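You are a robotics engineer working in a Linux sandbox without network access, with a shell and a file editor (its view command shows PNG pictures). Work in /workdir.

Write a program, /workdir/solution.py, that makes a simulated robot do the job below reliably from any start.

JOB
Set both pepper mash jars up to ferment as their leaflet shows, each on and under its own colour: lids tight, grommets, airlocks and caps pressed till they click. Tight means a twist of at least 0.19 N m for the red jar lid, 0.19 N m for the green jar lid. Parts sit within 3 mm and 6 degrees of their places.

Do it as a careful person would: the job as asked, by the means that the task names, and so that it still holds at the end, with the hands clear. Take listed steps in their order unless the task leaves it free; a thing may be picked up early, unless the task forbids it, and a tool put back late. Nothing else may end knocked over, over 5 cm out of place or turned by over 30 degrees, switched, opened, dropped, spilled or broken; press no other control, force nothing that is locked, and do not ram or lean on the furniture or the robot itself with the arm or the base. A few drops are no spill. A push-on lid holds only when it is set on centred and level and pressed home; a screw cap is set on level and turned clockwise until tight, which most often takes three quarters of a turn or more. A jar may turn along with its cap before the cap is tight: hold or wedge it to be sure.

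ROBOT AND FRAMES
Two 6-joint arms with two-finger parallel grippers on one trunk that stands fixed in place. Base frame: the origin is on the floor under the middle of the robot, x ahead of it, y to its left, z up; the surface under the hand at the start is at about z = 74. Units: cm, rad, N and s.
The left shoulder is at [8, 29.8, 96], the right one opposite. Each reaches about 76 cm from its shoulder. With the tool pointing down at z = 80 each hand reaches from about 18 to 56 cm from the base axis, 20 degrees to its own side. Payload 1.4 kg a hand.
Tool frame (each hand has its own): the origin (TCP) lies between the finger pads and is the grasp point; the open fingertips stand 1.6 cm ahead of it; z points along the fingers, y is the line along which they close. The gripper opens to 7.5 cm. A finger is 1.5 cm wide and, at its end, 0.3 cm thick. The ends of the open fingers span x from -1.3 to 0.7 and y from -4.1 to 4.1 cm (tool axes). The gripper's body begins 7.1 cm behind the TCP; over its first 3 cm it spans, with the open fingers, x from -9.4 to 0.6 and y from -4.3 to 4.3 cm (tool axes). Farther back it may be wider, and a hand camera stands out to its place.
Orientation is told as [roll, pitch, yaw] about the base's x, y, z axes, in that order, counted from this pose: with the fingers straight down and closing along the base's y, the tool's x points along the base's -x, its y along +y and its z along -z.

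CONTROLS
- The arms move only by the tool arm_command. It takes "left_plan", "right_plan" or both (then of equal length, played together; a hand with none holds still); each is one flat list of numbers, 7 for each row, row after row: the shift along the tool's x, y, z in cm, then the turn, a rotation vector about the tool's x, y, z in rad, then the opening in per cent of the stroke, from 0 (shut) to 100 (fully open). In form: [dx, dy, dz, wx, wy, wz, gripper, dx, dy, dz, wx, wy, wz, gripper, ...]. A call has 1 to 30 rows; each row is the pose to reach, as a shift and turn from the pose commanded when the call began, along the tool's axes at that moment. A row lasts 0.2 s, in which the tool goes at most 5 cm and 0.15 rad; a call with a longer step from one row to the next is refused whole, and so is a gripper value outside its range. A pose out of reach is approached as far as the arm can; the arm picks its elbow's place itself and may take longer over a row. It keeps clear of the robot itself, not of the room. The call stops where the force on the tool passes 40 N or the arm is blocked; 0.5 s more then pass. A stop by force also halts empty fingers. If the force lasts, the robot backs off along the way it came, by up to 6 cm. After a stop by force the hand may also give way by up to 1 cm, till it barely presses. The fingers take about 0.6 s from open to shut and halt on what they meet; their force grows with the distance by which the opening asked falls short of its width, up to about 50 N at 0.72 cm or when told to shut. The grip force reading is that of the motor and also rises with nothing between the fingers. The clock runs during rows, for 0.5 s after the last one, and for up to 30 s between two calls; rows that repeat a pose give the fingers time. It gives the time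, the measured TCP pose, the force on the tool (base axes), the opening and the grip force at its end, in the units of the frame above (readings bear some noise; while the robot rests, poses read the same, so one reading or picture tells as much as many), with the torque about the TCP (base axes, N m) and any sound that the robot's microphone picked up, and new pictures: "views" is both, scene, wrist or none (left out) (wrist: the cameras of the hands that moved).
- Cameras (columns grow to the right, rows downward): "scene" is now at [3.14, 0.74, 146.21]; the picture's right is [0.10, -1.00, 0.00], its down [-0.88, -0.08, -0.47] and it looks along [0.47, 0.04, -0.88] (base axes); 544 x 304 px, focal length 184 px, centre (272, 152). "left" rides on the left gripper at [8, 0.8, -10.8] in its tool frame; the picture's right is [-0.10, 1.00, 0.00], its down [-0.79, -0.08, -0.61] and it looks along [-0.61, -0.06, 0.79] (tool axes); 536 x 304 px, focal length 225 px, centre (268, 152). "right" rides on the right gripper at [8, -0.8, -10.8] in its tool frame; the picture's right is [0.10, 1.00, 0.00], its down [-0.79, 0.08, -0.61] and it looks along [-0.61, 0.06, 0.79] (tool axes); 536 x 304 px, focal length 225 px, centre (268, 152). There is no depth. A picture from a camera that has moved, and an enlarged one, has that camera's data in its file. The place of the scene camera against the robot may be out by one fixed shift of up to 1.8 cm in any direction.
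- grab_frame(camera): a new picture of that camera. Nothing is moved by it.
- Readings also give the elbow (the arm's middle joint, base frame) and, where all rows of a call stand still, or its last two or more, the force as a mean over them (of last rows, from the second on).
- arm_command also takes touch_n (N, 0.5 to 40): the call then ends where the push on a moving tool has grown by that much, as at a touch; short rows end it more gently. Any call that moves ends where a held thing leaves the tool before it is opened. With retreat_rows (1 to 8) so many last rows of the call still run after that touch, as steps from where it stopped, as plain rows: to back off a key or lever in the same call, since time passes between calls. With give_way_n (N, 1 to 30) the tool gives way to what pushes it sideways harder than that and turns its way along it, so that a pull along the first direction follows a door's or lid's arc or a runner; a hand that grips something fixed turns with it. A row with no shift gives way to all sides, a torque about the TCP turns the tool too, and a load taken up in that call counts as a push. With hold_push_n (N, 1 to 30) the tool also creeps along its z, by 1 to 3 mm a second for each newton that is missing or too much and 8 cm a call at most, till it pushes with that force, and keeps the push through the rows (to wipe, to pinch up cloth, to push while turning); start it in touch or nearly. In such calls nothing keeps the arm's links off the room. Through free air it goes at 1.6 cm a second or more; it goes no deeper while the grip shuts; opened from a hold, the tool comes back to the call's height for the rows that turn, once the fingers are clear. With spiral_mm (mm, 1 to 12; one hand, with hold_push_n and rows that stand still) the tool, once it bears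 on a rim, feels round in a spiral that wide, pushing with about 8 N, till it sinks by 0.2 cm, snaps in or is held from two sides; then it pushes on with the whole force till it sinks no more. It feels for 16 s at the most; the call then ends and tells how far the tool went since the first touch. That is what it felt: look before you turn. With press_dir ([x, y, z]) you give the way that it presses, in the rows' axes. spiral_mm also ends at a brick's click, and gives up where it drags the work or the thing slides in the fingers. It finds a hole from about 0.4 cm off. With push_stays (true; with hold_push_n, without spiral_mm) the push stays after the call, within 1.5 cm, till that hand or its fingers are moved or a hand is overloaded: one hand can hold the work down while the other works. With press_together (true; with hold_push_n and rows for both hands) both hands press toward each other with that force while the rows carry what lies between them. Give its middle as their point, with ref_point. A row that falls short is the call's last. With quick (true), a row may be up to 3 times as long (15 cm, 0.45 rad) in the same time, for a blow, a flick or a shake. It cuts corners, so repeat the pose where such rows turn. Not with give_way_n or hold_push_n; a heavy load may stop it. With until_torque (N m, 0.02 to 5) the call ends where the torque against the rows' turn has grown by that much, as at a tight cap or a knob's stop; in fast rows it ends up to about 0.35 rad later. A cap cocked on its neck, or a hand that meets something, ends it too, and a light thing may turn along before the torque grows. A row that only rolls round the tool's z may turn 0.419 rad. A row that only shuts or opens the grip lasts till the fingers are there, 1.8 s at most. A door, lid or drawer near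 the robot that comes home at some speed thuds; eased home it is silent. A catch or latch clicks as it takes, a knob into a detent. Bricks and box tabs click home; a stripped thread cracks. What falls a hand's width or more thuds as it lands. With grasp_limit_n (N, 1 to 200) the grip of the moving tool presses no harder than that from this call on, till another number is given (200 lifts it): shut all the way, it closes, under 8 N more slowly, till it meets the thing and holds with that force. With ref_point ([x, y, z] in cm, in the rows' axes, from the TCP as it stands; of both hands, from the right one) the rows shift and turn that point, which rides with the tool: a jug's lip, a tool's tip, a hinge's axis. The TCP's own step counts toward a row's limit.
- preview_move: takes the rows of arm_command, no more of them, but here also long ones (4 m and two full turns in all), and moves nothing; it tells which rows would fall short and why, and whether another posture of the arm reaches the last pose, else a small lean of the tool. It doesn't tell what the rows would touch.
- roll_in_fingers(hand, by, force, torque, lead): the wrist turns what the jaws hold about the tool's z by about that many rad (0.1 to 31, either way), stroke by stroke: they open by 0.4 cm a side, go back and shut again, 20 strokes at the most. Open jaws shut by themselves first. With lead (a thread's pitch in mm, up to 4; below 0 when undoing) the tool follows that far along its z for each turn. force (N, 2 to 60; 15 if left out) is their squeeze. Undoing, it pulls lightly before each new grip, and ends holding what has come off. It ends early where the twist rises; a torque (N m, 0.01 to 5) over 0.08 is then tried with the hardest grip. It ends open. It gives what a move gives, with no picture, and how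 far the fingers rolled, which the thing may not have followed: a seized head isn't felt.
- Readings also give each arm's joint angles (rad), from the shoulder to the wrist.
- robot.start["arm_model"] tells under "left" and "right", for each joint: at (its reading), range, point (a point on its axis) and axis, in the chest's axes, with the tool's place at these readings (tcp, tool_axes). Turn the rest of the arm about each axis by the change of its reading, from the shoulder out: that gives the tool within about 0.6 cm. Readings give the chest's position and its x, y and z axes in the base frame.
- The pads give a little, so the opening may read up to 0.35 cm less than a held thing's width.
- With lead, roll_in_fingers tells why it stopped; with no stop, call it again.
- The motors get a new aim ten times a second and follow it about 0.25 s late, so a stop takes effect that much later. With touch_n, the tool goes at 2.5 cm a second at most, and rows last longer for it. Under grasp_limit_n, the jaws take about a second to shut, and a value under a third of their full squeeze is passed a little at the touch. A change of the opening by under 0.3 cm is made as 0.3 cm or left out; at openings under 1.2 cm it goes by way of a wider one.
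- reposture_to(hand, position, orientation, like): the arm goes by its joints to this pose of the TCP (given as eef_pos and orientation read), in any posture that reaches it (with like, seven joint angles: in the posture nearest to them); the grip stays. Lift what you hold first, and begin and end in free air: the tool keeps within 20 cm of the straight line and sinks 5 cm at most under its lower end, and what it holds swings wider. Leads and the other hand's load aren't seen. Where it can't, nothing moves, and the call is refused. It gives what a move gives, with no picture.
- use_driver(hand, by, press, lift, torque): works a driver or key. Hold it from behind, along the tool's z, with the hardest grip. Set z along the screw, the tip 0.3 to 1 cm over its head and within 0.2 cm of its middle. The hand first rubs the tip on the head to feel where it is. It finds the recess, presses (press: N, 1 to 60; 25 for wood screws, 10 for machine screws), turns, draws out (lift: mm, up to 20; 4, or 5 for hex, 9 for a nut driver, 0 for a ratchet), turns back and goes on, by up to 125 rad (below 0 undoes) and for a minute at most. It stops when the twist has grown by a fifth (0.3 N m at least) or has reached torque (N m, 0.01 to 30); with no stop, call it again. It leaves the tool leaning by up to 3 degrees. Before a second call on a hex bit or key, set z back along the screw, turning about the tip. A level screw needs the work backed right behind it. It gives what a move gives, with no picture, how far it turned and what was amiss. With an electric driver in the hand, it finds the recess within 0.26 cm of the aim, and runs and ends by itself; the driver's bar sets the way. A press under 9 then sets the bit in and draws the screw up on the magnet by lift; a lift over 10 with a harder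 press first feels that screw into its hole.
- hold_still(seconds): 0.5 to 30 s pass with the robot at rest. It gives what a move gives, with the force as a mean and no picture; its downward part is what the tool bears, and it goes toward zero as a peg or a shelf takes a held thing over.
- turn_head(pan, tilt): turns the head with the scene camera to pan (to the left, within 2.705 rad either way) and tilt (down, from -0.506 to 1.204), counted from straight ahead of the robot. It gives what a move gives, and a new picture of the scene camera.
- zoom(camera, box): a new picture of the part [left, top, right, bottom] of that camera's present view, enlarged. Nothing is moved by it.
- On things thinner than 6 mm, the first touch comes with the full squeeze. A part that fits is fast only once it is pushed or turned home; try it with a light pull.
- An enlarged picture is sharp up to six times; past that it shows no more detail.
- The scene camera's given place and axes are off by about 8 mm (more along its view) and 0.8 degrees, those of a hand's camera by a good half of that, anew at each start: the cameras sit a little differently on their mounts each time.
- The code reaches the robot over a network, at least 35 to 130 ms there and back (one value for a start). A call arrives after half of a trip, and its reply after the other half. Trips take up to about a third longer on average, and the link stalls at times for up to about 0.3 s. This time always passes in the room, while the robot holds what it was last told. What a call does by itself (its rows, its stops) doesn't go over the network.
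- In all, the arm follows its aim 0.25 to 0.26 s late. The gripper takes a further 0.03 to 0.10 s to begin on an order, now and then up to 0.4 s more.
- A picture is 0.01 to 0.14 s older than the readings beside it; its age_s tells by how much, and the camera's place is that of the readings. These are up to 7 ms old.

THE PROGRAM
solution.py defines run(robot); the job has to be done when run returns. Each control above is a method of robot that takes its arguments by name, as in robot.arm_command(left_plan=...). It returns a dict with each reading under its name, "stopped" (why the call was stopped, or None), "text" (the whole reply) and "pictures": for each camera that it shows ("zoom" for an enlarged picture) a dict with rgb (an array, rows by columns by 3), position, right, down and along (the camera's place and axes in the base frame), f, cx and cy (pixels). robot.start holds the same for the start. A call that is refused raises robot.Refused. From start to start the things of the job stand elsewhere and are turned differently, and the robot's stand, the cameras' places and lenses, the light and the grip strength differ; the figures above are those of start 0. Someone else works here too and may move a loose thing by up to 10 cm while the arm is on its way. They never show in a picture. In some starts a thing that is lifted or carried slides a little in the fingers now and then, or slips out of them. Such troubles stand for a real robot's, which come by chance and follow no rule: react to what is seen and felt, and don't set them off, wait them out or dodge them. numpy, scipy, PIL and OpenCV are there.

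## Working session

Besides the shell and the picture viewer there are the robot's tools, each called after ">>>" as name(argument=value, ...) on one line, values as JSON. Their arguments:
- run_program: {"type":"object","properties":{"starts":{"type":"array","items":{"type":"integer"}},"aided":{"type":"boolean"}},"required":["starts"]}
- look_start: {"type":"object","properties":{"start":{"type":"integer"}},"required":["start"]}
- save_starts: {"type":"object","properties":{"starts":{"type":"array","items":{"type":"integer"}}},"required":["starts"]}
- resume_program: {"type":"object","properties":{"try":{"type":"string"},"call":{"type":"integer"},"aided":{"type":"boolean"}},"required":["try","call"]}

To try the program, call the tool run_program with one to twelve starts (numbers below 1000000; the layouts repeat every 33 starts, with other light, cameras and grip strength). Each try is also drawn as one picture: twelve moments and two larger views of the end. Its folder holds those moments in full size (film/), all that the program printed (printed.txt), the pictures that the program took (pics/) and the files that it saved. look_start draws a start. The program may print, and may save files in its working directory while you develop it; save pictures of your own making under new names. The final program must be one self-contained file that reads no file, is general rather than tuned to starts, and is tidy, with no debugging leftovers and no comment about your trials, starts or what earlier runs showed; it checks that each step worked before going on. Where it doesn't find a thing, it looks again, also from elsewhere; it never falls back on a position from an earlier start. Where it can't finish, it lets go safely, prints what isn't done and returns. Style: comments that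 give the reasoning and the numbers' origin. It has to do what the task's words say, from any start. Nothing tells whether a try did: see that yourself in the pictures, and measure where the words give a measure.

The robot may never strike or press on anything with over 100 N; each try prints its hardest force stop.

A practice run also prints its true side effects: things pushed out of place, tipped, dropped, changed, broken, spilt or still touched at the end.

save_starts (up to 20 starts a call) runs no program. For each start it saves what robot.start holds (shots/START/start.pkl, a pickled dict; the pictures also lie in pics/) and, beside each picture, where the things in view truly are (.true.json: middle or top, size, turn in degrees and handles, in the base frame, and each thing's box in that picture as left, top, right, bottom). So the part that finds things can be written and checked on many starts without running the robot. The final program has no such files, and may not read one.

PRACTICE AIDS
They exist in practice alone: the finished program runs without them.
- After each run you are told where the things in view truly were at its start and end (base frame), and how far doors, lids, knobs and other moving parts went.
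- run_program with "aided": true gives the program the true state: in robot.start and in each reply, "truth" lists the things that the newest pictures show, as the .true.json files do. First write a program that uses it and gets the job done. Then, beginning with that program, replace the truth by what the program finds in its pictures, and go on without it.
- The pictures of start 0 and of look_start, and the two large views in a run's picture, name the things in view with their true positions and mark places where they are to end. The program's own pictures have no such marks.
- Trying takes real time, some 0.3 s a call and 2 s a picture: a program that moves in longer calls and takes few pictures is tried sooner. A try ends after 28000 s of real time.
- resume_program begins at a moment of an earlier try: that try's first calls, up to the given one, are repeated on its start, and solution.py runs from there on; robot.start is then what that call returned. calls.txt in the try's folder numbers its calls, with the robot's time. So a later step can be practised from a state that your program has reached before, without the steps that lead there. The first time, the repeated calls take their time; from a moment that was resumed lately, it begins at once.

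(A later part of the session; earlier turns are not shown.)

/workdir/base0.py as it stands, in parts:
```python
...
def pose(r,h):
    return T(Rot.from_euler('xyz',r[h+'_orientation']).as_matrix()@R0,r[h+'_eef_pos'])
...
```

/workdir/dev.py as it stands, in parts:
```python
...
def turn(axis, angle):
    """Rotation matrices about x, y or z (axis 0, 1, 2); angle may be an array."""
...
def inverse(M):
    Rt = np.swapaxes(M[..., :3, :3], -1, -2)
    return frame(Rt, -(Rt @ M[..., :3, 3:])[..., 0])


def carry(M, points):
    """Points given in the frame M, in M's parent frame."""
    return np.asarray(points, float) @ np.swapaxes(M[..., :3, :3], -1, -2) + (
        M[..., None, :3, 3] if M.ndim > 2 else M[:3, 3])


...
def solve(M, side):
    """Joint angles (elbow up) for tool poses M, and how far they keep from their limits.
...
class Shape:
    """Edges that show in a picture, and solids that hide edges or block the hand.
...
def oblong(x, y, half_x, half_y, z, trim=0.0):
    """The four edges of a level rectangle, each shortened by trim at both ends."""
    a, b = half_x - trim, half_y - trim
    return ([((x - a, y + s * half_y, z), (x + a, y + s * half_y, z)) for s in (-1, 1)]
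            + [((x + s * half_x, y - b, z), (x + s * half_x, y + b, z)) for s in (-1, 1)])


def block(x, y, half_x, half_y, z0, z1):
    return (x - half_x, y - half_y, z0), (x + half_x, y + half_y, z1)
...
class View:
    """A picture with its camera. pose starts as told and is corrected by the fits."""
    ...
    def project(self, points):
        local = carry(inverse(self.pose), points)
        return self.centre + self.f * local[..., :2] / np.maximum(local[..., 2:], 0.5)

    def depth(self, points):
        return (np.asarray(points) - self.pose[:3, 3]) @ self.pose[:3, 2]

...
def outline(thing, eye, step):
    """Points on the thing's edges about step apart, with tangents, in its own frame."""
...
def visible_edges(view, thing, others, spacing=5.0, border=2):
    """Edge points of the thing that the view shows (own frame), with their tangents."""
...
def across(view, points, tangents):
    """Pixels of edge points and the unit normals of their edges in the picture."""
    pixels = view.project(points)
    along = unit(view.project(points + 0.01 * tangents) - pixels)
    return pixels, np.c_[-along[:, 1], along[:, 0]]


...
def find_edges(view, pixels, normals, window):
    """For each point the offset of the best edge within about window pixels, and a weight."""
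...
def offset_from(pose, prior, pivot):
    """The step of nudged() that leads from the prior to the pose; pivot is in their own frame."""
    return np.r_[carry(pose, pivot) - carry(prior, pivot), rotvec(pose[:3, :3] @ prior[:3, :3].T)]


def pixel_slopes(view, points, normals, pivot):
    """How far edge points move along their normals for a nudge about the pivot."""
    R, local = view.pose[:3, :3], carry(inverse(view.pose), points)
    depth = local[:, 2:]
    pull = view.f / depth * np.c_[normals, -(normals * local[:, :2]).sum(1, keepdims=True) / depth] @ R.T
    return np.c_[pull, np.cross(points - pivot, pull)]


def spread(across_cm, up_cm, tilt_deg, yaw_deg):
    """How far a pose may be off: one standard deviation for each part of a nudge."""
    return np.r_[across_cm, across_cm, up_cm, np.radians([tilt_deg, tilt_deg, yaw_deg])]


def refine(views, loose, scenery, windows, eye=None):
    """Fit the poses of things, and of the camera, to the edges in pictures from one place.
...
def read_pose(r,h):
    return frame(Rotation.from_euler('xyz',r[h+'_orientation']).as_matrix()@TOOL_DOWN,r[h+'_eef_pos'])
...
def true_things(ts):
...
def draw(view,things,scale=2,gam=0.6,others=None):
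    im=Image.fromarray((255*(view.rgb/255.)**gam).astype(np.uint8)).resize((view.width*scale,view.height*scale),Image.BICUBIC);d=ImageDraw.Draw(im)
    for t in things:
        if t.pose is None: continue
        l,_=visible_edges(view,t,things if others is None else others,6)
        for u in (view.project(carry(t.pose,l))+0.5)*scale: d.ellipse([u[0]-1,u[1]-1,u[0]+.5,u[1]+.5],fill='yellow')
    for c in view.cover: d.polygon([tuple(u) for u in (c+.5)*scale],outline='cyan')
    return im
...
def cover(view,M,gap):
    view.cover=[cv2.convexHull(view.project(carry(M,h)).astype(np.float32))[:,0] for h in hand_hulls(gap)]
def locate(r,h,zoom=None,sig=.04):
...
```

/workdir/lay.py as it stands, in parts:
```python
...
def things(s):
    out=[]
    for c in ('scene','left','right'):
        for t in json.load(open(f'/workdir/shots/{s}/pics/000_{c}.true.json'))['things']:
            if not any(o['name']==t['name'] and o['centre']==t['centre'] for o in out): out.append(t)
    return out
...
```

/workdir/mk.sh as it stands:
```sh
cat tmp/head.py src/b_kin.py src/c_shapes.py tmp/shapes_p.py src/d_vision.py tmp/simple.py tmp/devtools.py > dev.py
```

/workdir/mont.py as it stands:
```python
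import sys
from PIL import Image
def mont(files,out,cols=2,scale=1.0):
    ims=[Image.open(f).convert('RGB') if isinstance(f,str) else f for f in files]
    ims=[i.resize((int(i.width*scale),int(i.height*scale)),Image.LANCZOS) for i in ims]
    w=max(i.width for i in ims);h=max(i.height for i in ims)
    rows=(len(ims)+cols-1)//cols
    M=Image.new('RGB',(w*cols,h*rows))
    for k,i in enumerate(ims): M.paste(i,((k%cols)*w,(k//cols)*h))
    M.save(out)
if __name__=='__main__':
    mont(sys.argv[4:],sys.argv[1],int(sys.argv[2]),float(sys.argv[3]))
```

View /workdir/tmp/a.png

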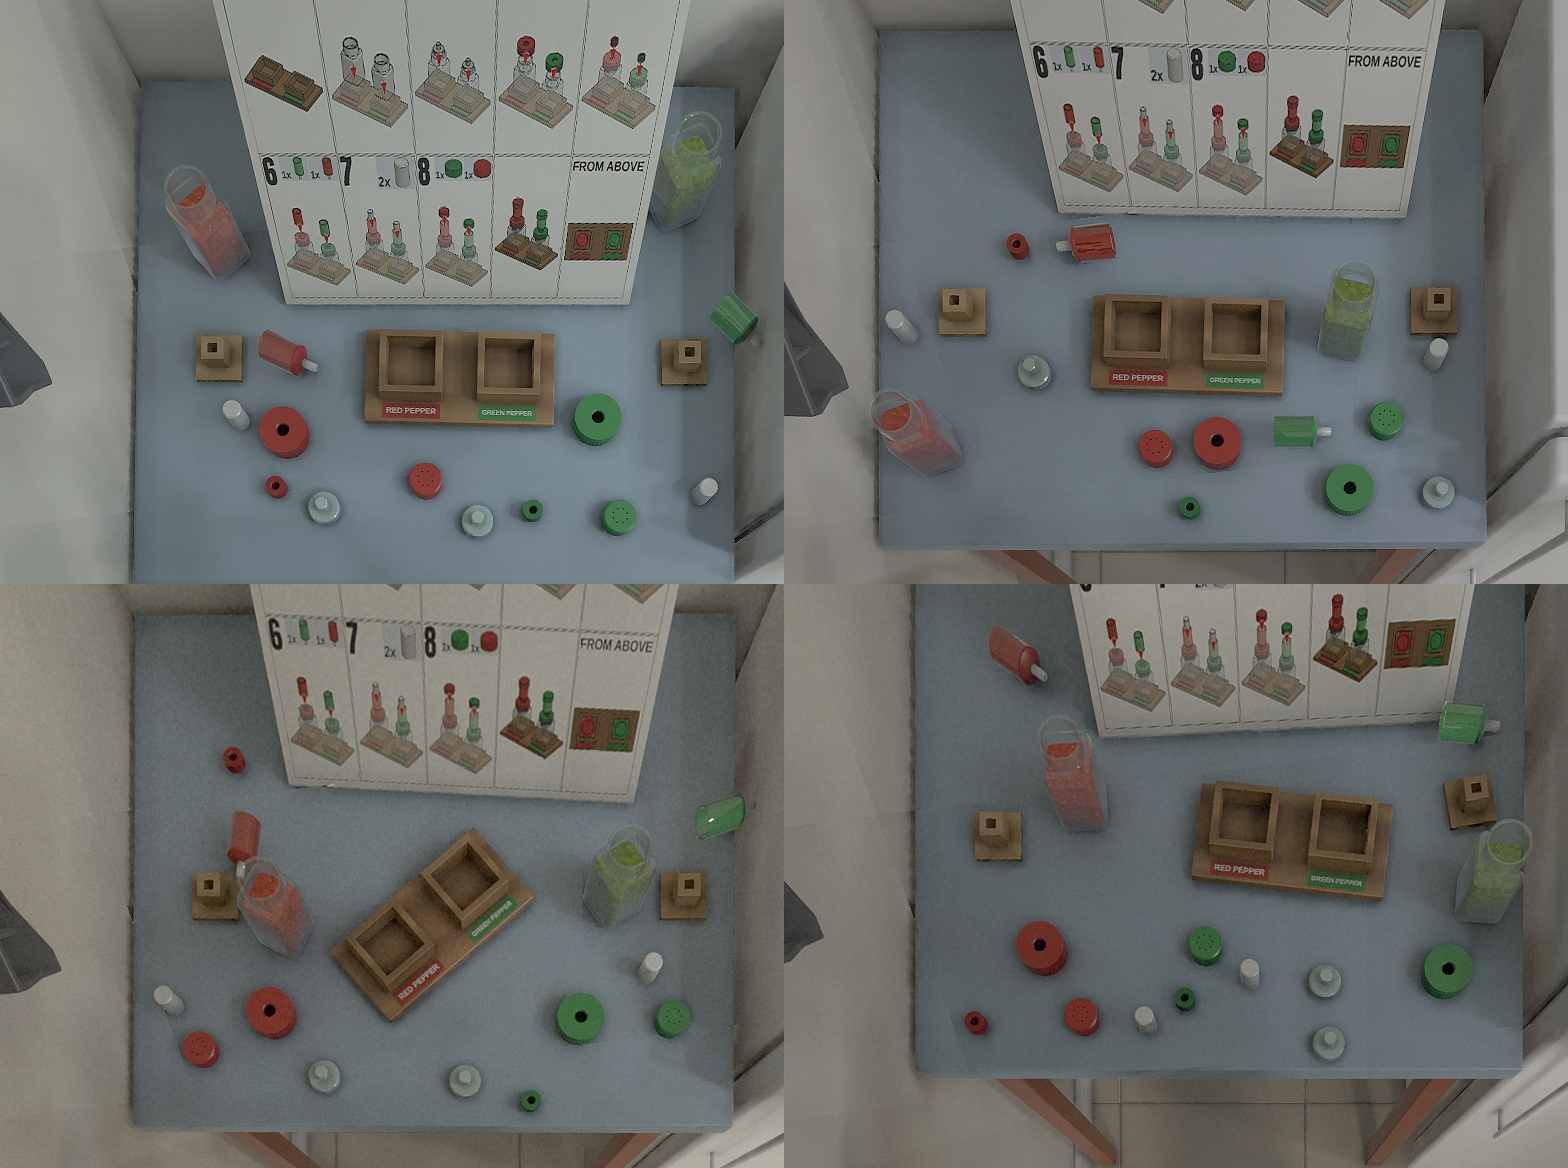

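```bash
cd /workdir && cat > tmp/t3.py <<'E'
from dev import *
ims=[]
for s in (6,7,8,9,11,13):
  L=pickle.load(open(f'runs/010_start{s}/log.pkl','rb'))
  for tag,r,k in L:
    if tag=='zoom' and 'jar' in k['name']:
        p=list(r['pictures'].values())[0]['rgb']
        ims.append(Image.fromarray((255*(p/255.)**.7).astype(np.uint8)))
print(len(ims))
mont(ims[:12],'tmp/a.png',3)
from lay import things
for s in range(20):
    t=[t for t in things(s) if t['name']=='jar stand'][0]
    c=np.array(t['centre'][:2]);R=turn(2,np.radians(t['yaw']))[:2,:2]
    P=[c+R@[x,1] for x in (-5.9,5.9)]
    print(s,c,t['yaw'],[[int(round(np.hypot(p[0]-6,p[1]-30*sd))) for sd in (1,-1)] for p in P])
E
./py tmp/t3.py
```

```text
10
0 [46.2 11.8] 87.0 [[46, 53], [41, 62]]
1 [50.4 10. ] -90.0 [[48, 65], [52, 57]]
2 [55.4 15. ] -90.0 [[51, 72], [55, 64]]
3 [63.1  9.8] -94.0 [[60, 74], [63, 67]]
4 [53.9  3.6] -91.0 [[53, 63], [59, 56]]
5 [49.4  4.4] -93.0 [[49, 60], [54, 52]]
6 [46.5  4. ] -91.0 [[46, 58], [52, 50]]
7 [49.6 11.2] -92.0 [[47, 65], [51, 57]]
8 [50.1  7. ] -49.0 [[45, 59], [56, 59]]
9 [58.  -1.9] -97.0 [[60, 63], [65, 57]]
10 [60.4  5.2] 88.0 [[61, 61], [57, 68]]
11 [61.3  5.5] -83.0 [[59, 69], [65, 64]]
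12 [51.5 14.9] -88.0 [[47, 69], [51, 61]]
13 [57.9  4.7] -97.0 [[57, 67], [61, 60]]
14 [55.4 10. ] -90.0 [[52, 68], [57, 61]]
15 [54.4  5.2] -114.0 [[55, 65], [56, 55]]
16 [58.2  1.6] -96.0 [[58, 66], [63, 58]]
17 [56.7  8.2] 90.0 [[57, 59], [52, 66]]
18 [54.2  7.4] -89.0 [[52, 65], [57, 59]]
19 [50.4 10. ] -90.0 [[48, 65], [52, 57]]
```

View /workdir/tmp/a.png

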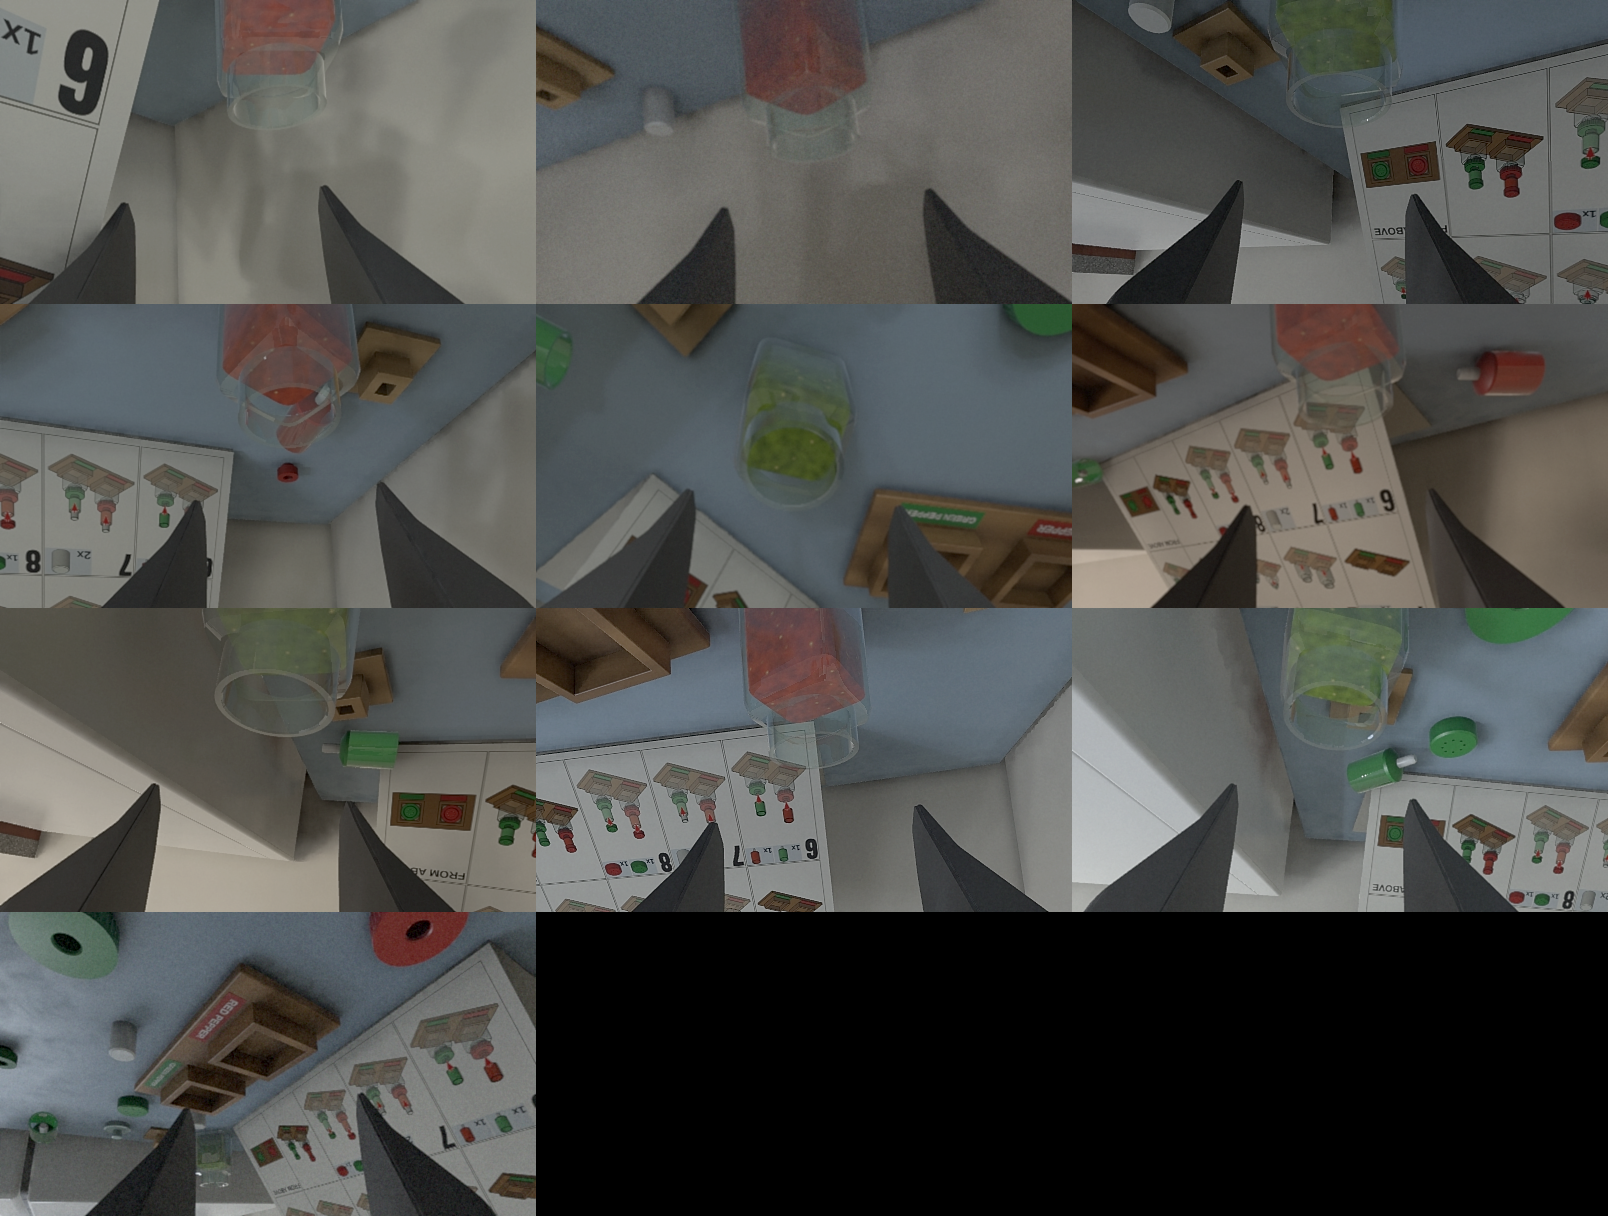

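```bash
cd /workdir && cat > tmp/shapes_p.py <<'E'
P0=dict(sL=11.5,sW=5.6,sT=0.8,pX=5.9,pY=1.0,pO=3.8,pI=3.1,pZ=3.2,
 lidR=2.75,lidZ=1.8,lidH=0.82,lidB=2.76,
 grR=1.2,grZ=1.6,grN=0.6,grH=0.5,grP=0.7,
 capR=2.0,capT=1.88,capZ=1.55,capS=1.43,
 beR=1.1,beT=0.95,beZ=2.95,beS=2.8,
 wR=1.9,wT=1.75,wZ=0.9,wS=0.75,kR=0.7,kT=0.6,kZ=2.3,
 rO=2.8,rT=0.4,rB=1.25,rH=0.52,rZ=2.4,
 jR=2.35,jI=2.15,jZ=9.2,jN=7.6,mB=2.45,mV=2.4,mZ=5.9,m0=0.5,
 aR=1.7,aZ0=2.3,aZ1=6.7,asR=0.42,asZ=1.7,aC=1.7,aS0=0.)
import os,json
if os.path.exists('/workdir/tmp/P.json'): P0.update(json.load(open('/workdir/tmp/P.json')))
def posts(h,z0,z1): return [((x*h,y*h,z0),(x*h,y*h,z1)) for x in (-1,1) for y in (-1,1)]
def make(p):
    globals().update(p)
    S={}
    S['stand']=Shape(lines=oblong(0,0,sL,sW,sT,0.3)+[e for x in (-pX,pX) for h in (pO,pI) for e in oblong(x,pY,h,h,pZ,0.2)],
        boxes=[block(0,0,sL,sW,0,sT)]+[block(x,pY,pO,pO,0,pZ) for x in (-pX,pX)])
    S['rack']=Shape(lines=oblong(0,0,rO,rO,rT,.2)+oblong(0,0,rB,rB,rZ,.1)+oblong(0,0,rH,rH,rZ,.05),boxes=[block(0,0,rO,rO,0,rT),block(0,0,rB,rB,0,rZ)])
    S['lid']=Shape(rings=[(lidR,lidZ),(lidH,lidZ),(lidB,0)],barrels=[(lidB,0,lidZ)],drums=[(min(lidB,lidR),0,lidZ)])
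    S['grommet']=Shape(rings=[(grR,grZ),(grH,grZ),(grR,grN),(grP,0)],barrels=[(grR,grN,grZ),(grP,0,grN)])
    S['cap']=Shape(rings=[(capT,capZ),(capR,0)],barrels=[(capR,0,capS)],drums=[(capR,0,capS),(capT,0,capZ)])
    S['bell']=Shape(rings=[(beT,beZ),(beR,beS),(beR,0)],barrels=[(beR,0,beS)],drums=[(beR,0,beS),(beT,0,beZ)])
    S['weight']=Shape(rings=[(wR,0),(wR,wS),(kT,kZ)],barrels=[(wR,0,wS),(kR,wZ,kZ-0.1)],drums=[(wR,0,wS),(kR,0,kZ-.1),(kT,0,kZ)])
    S['jar']=Shape(rings=[(jR,jZ),(jI,jZ)],barrels=[(jR,jN,jZ)],lines=oblong(0,0,mB,mB,mZ,.4)+oblong(0,0,mB,mB,m0,.4)+posts(mV,1,5.5),drums=[],boxes=[block(0,0,min(mB,mV),min(mB,mV),m0,mZ)])
    S['jar'].middle=np.array([0,0,4.6]);S['jar'].size=6.
    S['airlock']=Shape(rings=[(aR,aZ0),(aR,aZ1),(asR,aS0)],barrels=[(aR,aZ0,aZ1),(asR,aS0,asZ)])
    S['airlock'].middle=np.array([0,0,3.35])
    return S
SHAPES=make(P0)
E
sh mk.sh && cat > tmp/loc_all.py <<'E'
from dev import *
import dev,sys
out=[]
for s in (6,7,8,9,11,13):
  L=pickle.load(open(f'runs/010_start{s}/log.pkl','rb'))
  for i,(tag,r,k) in enumerate(L):
    if tag in('view','view0'):
        z=L[i+1][1]['pictures']['zoom'] if tag=='view' else None
        vs,ths,m,n,off=locate(r,k['h'],z)
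        good=sum(a*min(b,60) for a,b in m.values())
        out.append(dict(s=s,i=i,tag=tag,h=k['h'],pose=vs[0].pose,told=vs[0].told,n=n,off=off,good=good,met={t.name:v for t,v in m.items()},poses=[t.pose for t in ths],q=np.delete(r[k['h']+'_joint angles'],2),M=read_pose(r,k['h'])))
pickle.dump(out,open('tmp/loc.pkl','wb'))
for o in out:
    if o['s']==7: print(o['tag'],o['h'],o['n'],int(o['good']),np.round(o['off'][:3],2),np.round(np.degrees(o['off'][3:]),2))
print(len(out))
E
time ./py tmp/loc_all.py
```

```text
view left 7 258 [ 0.07 -0.45  0.12] [ 2.92 -2.34 -1.47]
view left 7 226 [ 0.27 -0.63 -0.12] [ 2.72 -1.59 -1.6 ]
view left 10 331 [ 0.58 -0.44 -0.26] [ 1.95 -0.53 -2.57]
view left 2 96 [-0.01 -0.62  0.11] [ 3.03 -0.39 -1.74]
view left 5 168 [ 0.3   0.12 -0.01] [ 2.18  0.23 -1.65]
view left 2 110 [ 0.16 -0.5   0.3 ] [ 2.91  0.4  -1.22]
view left 4 151 [ 0.37  0.3  -0.13] [ 1.55  0.18 -1.83]
view left 2 85 [1.7  0.57 0.26] [ 0.93  3.64 -0.16]
view left 3 112 [0.49 0.05 0.23] [ 1.16  1.71 -1.42]
view0 left 11 272 [ 0.84 -0.21 -0.05] [ 2.22  0.42 -2.07]
view0 left 11 274 [ 0.91 -0.19  0.03] [ 2.24  0.61 -2.08]
view0 left 10 264 [ 0.99 -0.05  0.03] [ 2.09  0.71 -2.22]
view0 left 9 284 [ 0.87 -0.16 -0.02] [ 2.13  0.47 -2.17]
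view0 left 10 292 [ 0.79 -0.35  0.01] [ 2.18  0.29 -2.37]
view0 left 10 284 [ 0.83 -0.18  0.04] [ 2.12  0.38 -2.14]
view0 left 9 280 [ 0.82 -0.34 -0.02] [ 2.24  0.38 -2.38]
view right 7 283 [-0.27 -1.37 -0.07] [ 0.48  2.66 -0.99]
view right 7 306 [-0.16 -0.6   0.41] [ 0.96  1.62 -3.05]
view right 1 97 [ 0.22 -1.19 -1.04] [ 2.63  1.01 -1.  ]
view right 6 257 [-0.17 -1.08  0.15] [ 1.13  1.56 -3.28]
view right 6 274 [-0.21 -0.62  0.32] [ 1.33  1.26 -3.25]
view right 2 122 [-0.33 -0.03  0.34] [ 1.03  1.14 -2.11]
view right 6 279 [-0.67 -0.3  -0.48] [ 1.73  0.47 -1.99]
view0 right 8 290 [-0.63 -0.25  0.33] [ 2.37  0.52 -2.44]
view0 right 7 278 [-0.72 -0.19  0.28] [ 2.34  0.53 -2.51]
view0 right 9 289 [-0.72 -0.2   0.29] [ 2.31  0.58 -2.62]
view0 right 8 273 [-0.65 -0.33  0.29] [ 2.38  0.6  -2.81]
view0 right 8 304 [-0.71 -0.16  0.34] [ 2.31  0.71 -2.51]
view0 right 7 287 [-0.69 -0.2   0.28] [ 2.37  0.71 -2.57]
view0 right 9 310 [-0.58 -0.39  0.38] [ 2.55  0.92 -2.66]
177
real	0m33.453s
user	0m57.979s
sys	0m0.252s
```

```bash
cd /workdir && cat > tmp/ba.py <<'E'
import os
os.environ['OMP_NUM_THREADS']='1'
from dev import *
import dev,sys,json
loc=pickle.load(open('tmp/loc.pkl','rb'))
logs={s:pickle.load(open(f'runs/010_start{s}/log.pkl','rb')) for s in (6,7,8,9,11,13)}
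P=dict(dev.P0);names=list(P)
data=[]
for o in loc:
    if o['tag']!='view' or o['good']<120: continue
    L=logs[o['s']];r=L[o['i']][1];h=o['h']
    vs=[View(r['pictures'][h]),View(L[o['i']+1][1]['pictures']['zoom'])]
    for v in vs: cover(v,o['M'],7.5);v.pose=o['pose']
    ths=true_things(r['truth']);pri=[t.pose for t in ths]
    data.append((vs,ths,pri,o))
del logs
print(len(data))
for it,win in enumerate([.2,.12,.08,.06]):
    S=make(P);Sd={}
    for n in names:
        Q=dict(P);Q[n]+=1e-5;Sd[n]=make(Q)
    dev.SHAPES.update(S)
    A=np.zeros((len(names),)*2);b=np.zeros(len(names))
    for vs,ths,pri,o in data:
        for t in ths: t.shape=S[t.kind]
        eye=(vs[0].told,carry(inverse(vs[0].told),o['M'][:3,3]),spread(1,1,4,4))
        sig=lambda t: spread(.04,.01,.05,.4) if t.kind!='airlock' else spread(.15,.1,3,6)
        lm=[(t,p,sig(t)) for t,p in zip(ths,pri)]
        met=refine(vs,lm,ths,[win*1.5,win,win],eye=eye)
        N=6+6*len(ths);H=np.zeros((N+len(names),)*2);g=np.zeros(N+len(names))
        st=np.concatenate([eye[2]]+[l[2] for l in lm])**-2.
        off=np.concatenate([offset_from(vs[0].pose,eye[0],eye[1])]+[offset_from(t.pose,p,t.shape.middle) for t,p,_ in lm])
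        H[:N,:N]+=np.diag(st);g[:N]-=st*off
        for k,t in enumerate(ths,1):
            if met[t][0]<.3: continue
            for v in vs:
                pc=v.f/max(v.depth(t.middle),3);sp=max(4,.1*pc)
                if pc<14: continue
                l,tg=visible_edges(v,t,ths,sp)
                if len(l)<6: continue
                step=sp*v.depth(t.middle)/v.f
                l0,_=outline(t,v.pose[:3,3],step)
                idx=[np.argmin(np.abs(l0-x).sum(1)) for x in l]
                pts=carry(t.pose,l);px,nr=across(v,pts,tg@t.pose[:3,:3].T)
                wide=max(win*pc,1.2);f,w=find_edges(v,px,nr,wide)
                J=np.zeros((len(l),N+len(names)))
                J[:,:6]=-pixel_slopes(v,pts,nr,carry(v.pose,eye[1]));J[:,6*k:6*k+6]=pixel_slopes(v,pts,nr,t.middle)
                for j,n in enumerate(names):
                    t.shape=Sd[n][t.kind];l1,_=outline(t,v.pose[:3,3],step)
                    if len(l1)==len(l0): J[:,N+j]=(((l1-l0)[idx]/1e-5)@t.pose[:3,:3].T*J[:,6*k:6*k+3]).sum(1)
                t.shape=S[t.kind]
                w=w/(1+(f/(.7*wide))**2)**2/(max(.4,.02*pc)**2*max(1,len(l)/40))
                H+=(J*w[:,None]).T@J;g+=(J*w[:,None]).T@f
        X=np.linalg.solve(H[:N,:N],np.c_[H[:N,N:],g[:N]])
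        A+=H[N:,N:]-H[N:,:N]@X[:,:-1];b+=g[N:]-H[N:,:N]@X[:,-1]
    pr=np.array([1/.003**2 if n in('lidZ','jZ','pZ','rZ','beZ','kZ','capZ','grZ') and False else 1/.1**2 for n in names])
    C=np.linalg.inv(A+np.diag(pr));d=C@b
    for n,x in zip(names,d): P[n]=round(P[n]+x*1.3,3)
    print(it,np.abs(d).max())
print(' '.join(f'{n}={P[n]}({1000*np.sqrt(C[j,j]):.0f})' for j,n in enumerate(names)))
json.dump(P,open('tmp/P.json','w'))
E
time ./py tmp/ba.py; time ./py tmp/ba.py
```

```text
66
0 0.1161441976578673
1 0.04064523109639249
2 0.03763478808893657
3 0.025621077504140544
sL=11.498(11) sW=5.623(10) sT=0.8(14) pX=5.907(8) pY=0.818(12) pO=3.777(5) pI=2.957(5) pZ=3.14(14) lidR=2.804(2) lidZ=1.721(4) lidH=0.723(3) lidB=2.781(3) grR=1.187(2) grZ=1.494(10) grN=0.515(11) grH=0.451(3) grP=0.713(11) capR=1.971(3) capT=1.851(2) capZ=1.546(4) capS=1.43(100) beR=1.11(1) beT=0.963(2) beZ=2.942(5) beS=2.777(5) wR=1.903(2) wT=1.75(100) wZ=0.9(100) wS=0.749(3) kR=0.696(4) kT=0.657(3) kZ=2.159(5) rO=2.842(3) rT=0.418(12) rB=1.358(5) rH=0.529(8) rZ=2.289(12) jR=2.402(7) jI=2.192(8) jZ=9.068(17) jN=7.6(100) mB=2.519(5) mV=2.448(3) mZ=5.693(13) m0=0.407(13) aR=1.68(5) aZ0=2.184(37) aZ1=6.6(37) asR=0.45(4) asZ=1.7(100) aC=1.7(100) aS0=-0.18(38)
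66
0 0.04667519521517749
1 0.0276545321338759
2 0.022477608254074223
3 0.03435612720200806
sL=11.558(11) sW=5.687(10) sT=0.894(14) pX=5.836(8) pY=0.749(12) pO=3.72(5) pI=2.904(4) pZ=3.083(13) lidR=2.801(2) lidZ=1.724(4) lidH=0.72(3) lidB=2.779(3) grR=1.188(2) grZ=1.488(10) grN=0.508(11) grH=0.452(3) grP=0.722(11) capR=1.973(3) capT=1.849(2) capZ=1.542(4) capS=1.43(100) beR=1.11(1) beT=0.966(2) beZ=2.943(5) beS=2.776(5) wR=1.906(2) wT=1.75(100) wZ=0.9(100) wS=0.75(3) kR=0.696(4) kT=0.659(3) kZ=2.162(5) rO=2.842(3) rT=0.416(12) rB=1.369(5) rH=0.524(8) rZ=2.283(12) jR=2.416(7) jI=2.145(8) jZ=9.087(16) jN=7.6(100) mB=2.531(5) mV=2.465(3) mZ=5.699(12) m0=0.402(13) aR=1.643(4) aZ0=2.202(37) aZ1=6.681(37) asR=0.445(4) asZ=1.7(100) aC=1.7(100) aS0=-0.174(38)
real	0m43.816s
user	0m41.209s
sys	0m0.783s

real	0m41.217s
user	0m39.275s
sys	0m0.313s
```

```bash
cd /workdir && cat > tmp/t3.py <<'E'
from dev import *
import sys
want=sys.argv[1].split(',')
loc=pickle.load(open('tmp/loc.pkl','rb'))
ims=[]
for s in (6,7,8,9,11,13):
  L=pickle.load(open(f'runs/010_start{s}/log.pkl','rb'))
  for i,(tag,r,k) in enumerate(L):
    if tag=='zoom' and any(w in k['name'] for w in want) and len(ims)<int(sys.argv[2]):
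        vs,ths,m,n,off=locate(L[i-1][1],L[i-1][2]['h'],r['pictures']['zoom'],.06)
        if n<3: continue
        t=[t for t in ths if t.name==k['name']]
        if not t: continue
        t=t[0]
        im=draw(vs[1],ths,2)
        c=vs[1].project(t.middle)*2;c=np.clip(c,[400,250],[1072-400,608-250])
        ims.append(im.crop((int(c[0]-400),int(c[1]-250),int(c[0]+400),int(c[1]+250))))
mont(ims,'tmp/a.png',2)
E
./py tmp/t3.py stand,jar 6
```

```text
(no output)
```

View /workdir/tmp/a.png

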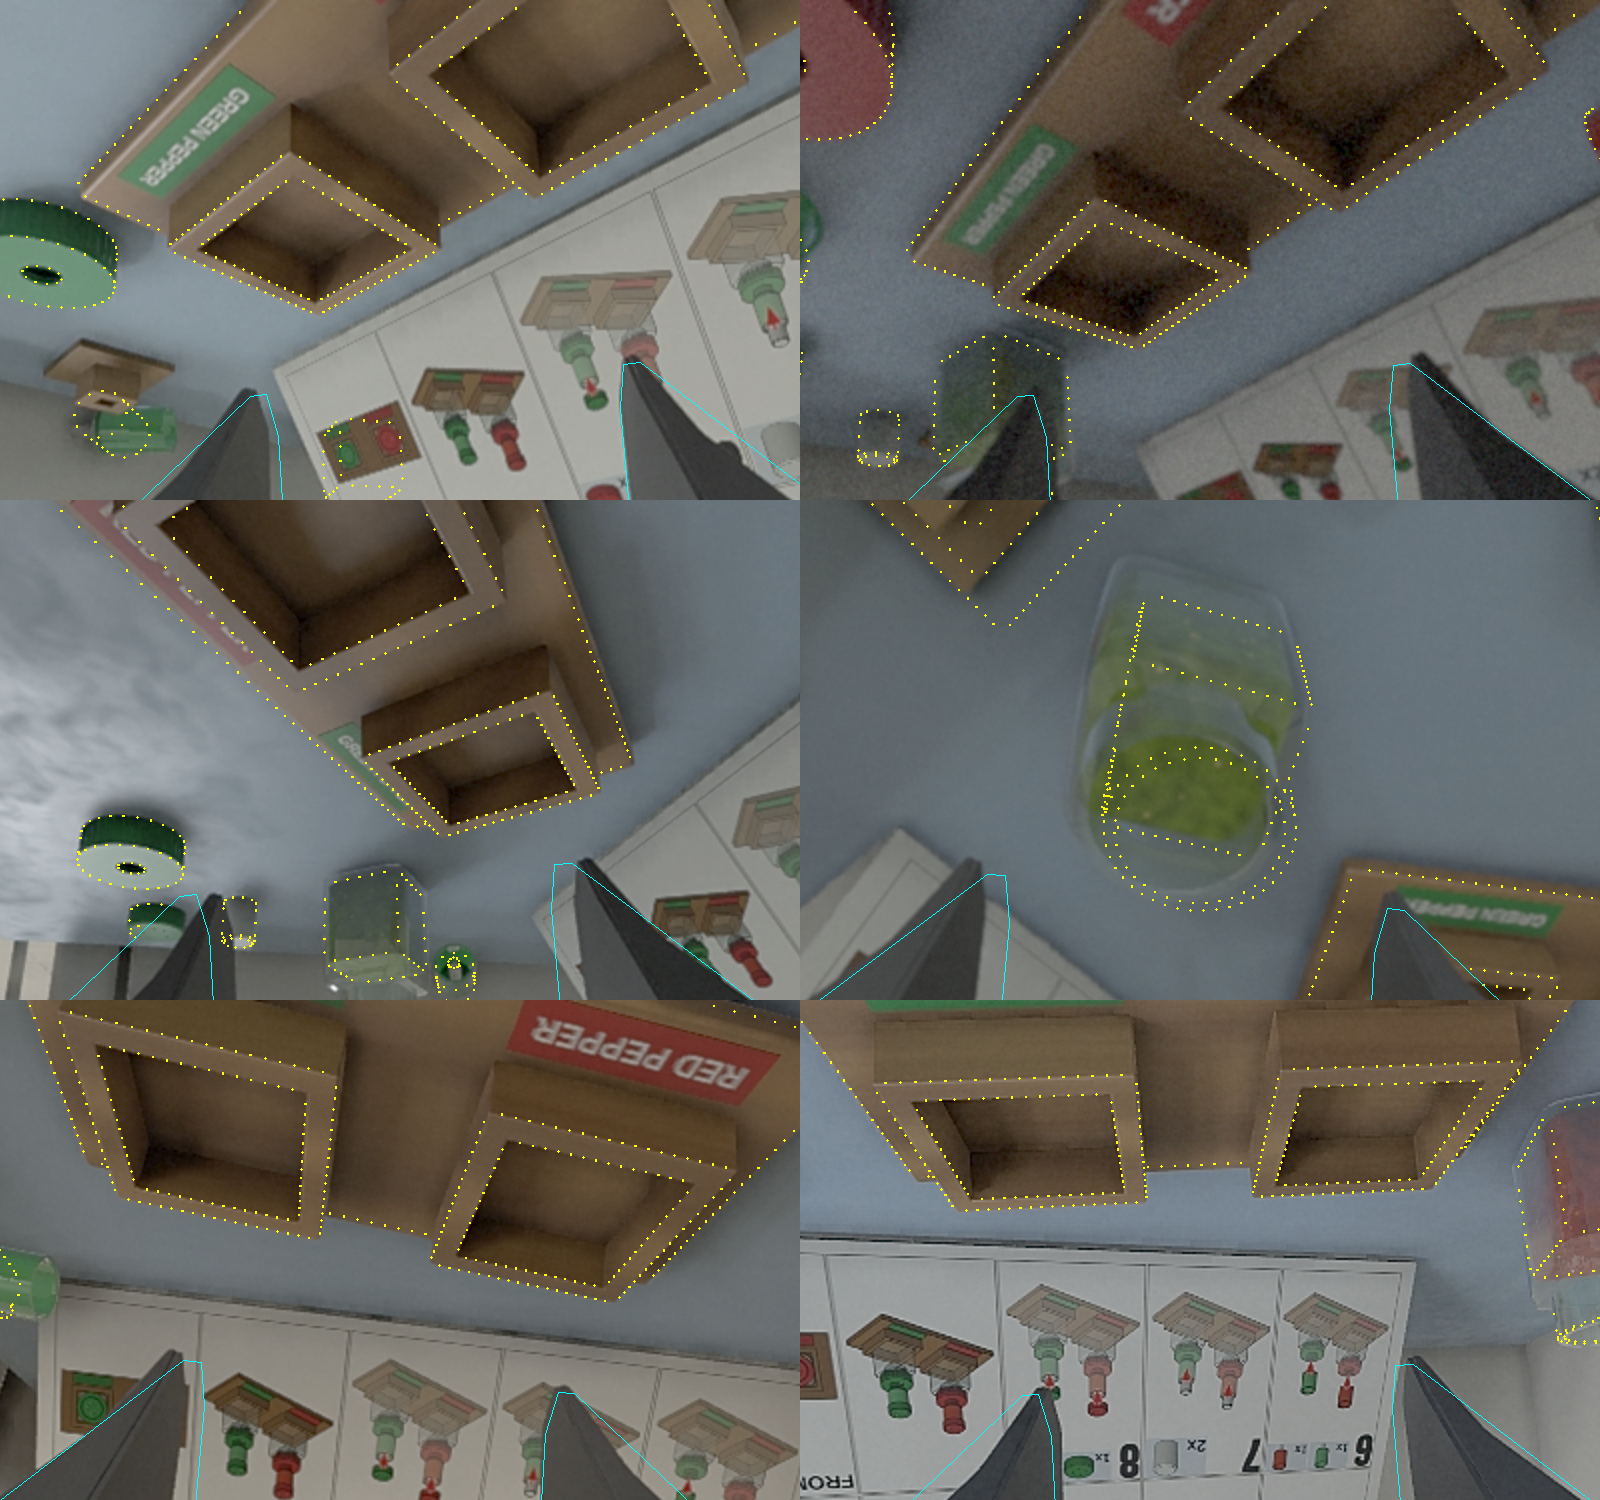

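```bash
cd /workdir && python3 - <<'E'
import json
P=json.load(open('tmp/P.json'))
P.update(sL=11.5,sW=5.6,sT=1.0,pX=5.8,pY=0.75,pO=3.7,pI=2.9,pZ=3.15,lY=-4.4,lA=3.0,lB=.8,lX=5.8,sL0=11.5,sW0=5.6,aS0=0,aZ1=6.7,aZ0=2.3,aR=1.68)
json.dump(P,open('tmp/P.json','w'))
s=open('tmp/shapes_p.py').read()
s=s.replace("lines=oblong(0,0,sL,sW,sT,0.3)+","lines=oblong(0,0,sL,sW,sT,0.3)+oblong(0,0,sL0,sW0,0,0.3)+oblong(lX,lY,lA,lB,sT,.1)+oblong(-lX,lY,lA,lB,sT,.1)+").replace("boxes=[block(0,0,sL,sW,0,sT)]","boxes=[block(0,0,min(sL,sL0),min(sW,sW0),0,sT)]")
open('tmp/shapes_p.py','w').write(s)
E
sh mk.sh; ./py tmp/ba.py | tail -1;./py tmp/ba.py | tail -1
cat > tmp/t4.py <<'E'
from dev import *
ims=[]
for s,h in ((6,'left'),(7,'right')):
  L=pickle.load(open(f'runs/010_start{s}/log.pkl','rb'))
  r=[r for tag,r,k in L if tag=='view0' and k['h']==h][0]
  im=Image.fromarray((255*(r['pictures'][h]['rgb']/255.)**.5).astype(np.uint8)).crop((100,140,436,304)).resize((336*4,164*4),Image.BICUBIC)
  ims.append(im)
mont(ims,'tmp/a.png',1)
E
./py tmp/t4.py
```

```text
sL=11.491(10) sW=5.685(8) sT=1.055(8) pX=5.779(7) pY=0.687(9) pO=3.687(5) pI=2.87(5) pZ=3.11(10) lidR=2.802(2) lidZ=1.726(4) lidH=0.719(3) lidB=2.779(3) grR=1.187(2) grZ=1.503(10) grN=0.525(11) grH=0.452(3) grP=0.705(11) capR=1.974(3) capT=1.848(2) capZ=1.542(4) capS=1.43(100) beR=1.11(1) beT=0.964(2) beZ=2.946(5) beS=2.78(5) wR=1.908(2) wT=1.75(100) wZ=0.9(100) wS=0.751(3) kR=0.699(4) kT=0.66(3) kZ=2.165(5) rO=2.84(3) rT=0.409(12) rB=1.369(5) rH=0.518(8) rZ=2.279(12) jR=2.434(6) jI=2.092(7) jZ=9.108(16) jN=7.6(100) mB=2.544(5) mV=2.474(3) mZ=5.719(12) m0=0.465(13) aR=1.643(4) aZ0=2.21(37) aZ1=6.68(37) asR=0.445(4) asZ=1.7(100) aC=1.7(100) aS0=-0.136(38) lY=-4.402(9) lA=2.909(10) lB=0.821(6) lX=5.781(10) sL0=11.383(10) sW0=5.508(9)
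sL=11.563(10) sW=5.611(7) sT=1.013(8) pX=5.8(7) pY=0.581(9) pO=3.69(5) pI=2.877(5) pZ=3.109(10) lidR=2.801(2) lidZ=1.724(4) lidH=0.72(3) lidB=2.778(3) grR=1.187(2) grZ=1.494(10) grN=0.518(11) grH=0.452(3) grP=0.712(11) capR=1.972(3) capT=1.847(2) capZ=1.539(4) capS=1.43(100) beR=1.109(1) beT=0.962(2) beZ=2.94(5) beS=2.774(5) wR=1.907(2) wT=1.75(100) wZ=0.9(100) wS=0.75(3) kR=0.699(4) kT=0.661(3) kZ=2.161(5) rO=2.836(3) rT=0.412(12) rB=1.368(5) rH=0.518(8) rZ=2.28(12) jR=2.436(6) jI=2.087(7) jZ=9.084(16) jN=7.6(100) mB=2.545(5) mV=2.481(4) mZ=5.7(12) m0=0.443(13) aR=1.602(5) aZ0=2.182(37) aZ1=6.677(37) asR=0.445(4) asZ=1.7(100) aC=1.7(100) aS0=-0.202(38) lY=-4.294(8) lA=2.889(10) lB=0.865(3) lX=5.775(10) sL0=11.341(11) sW0=5.473(9)
```

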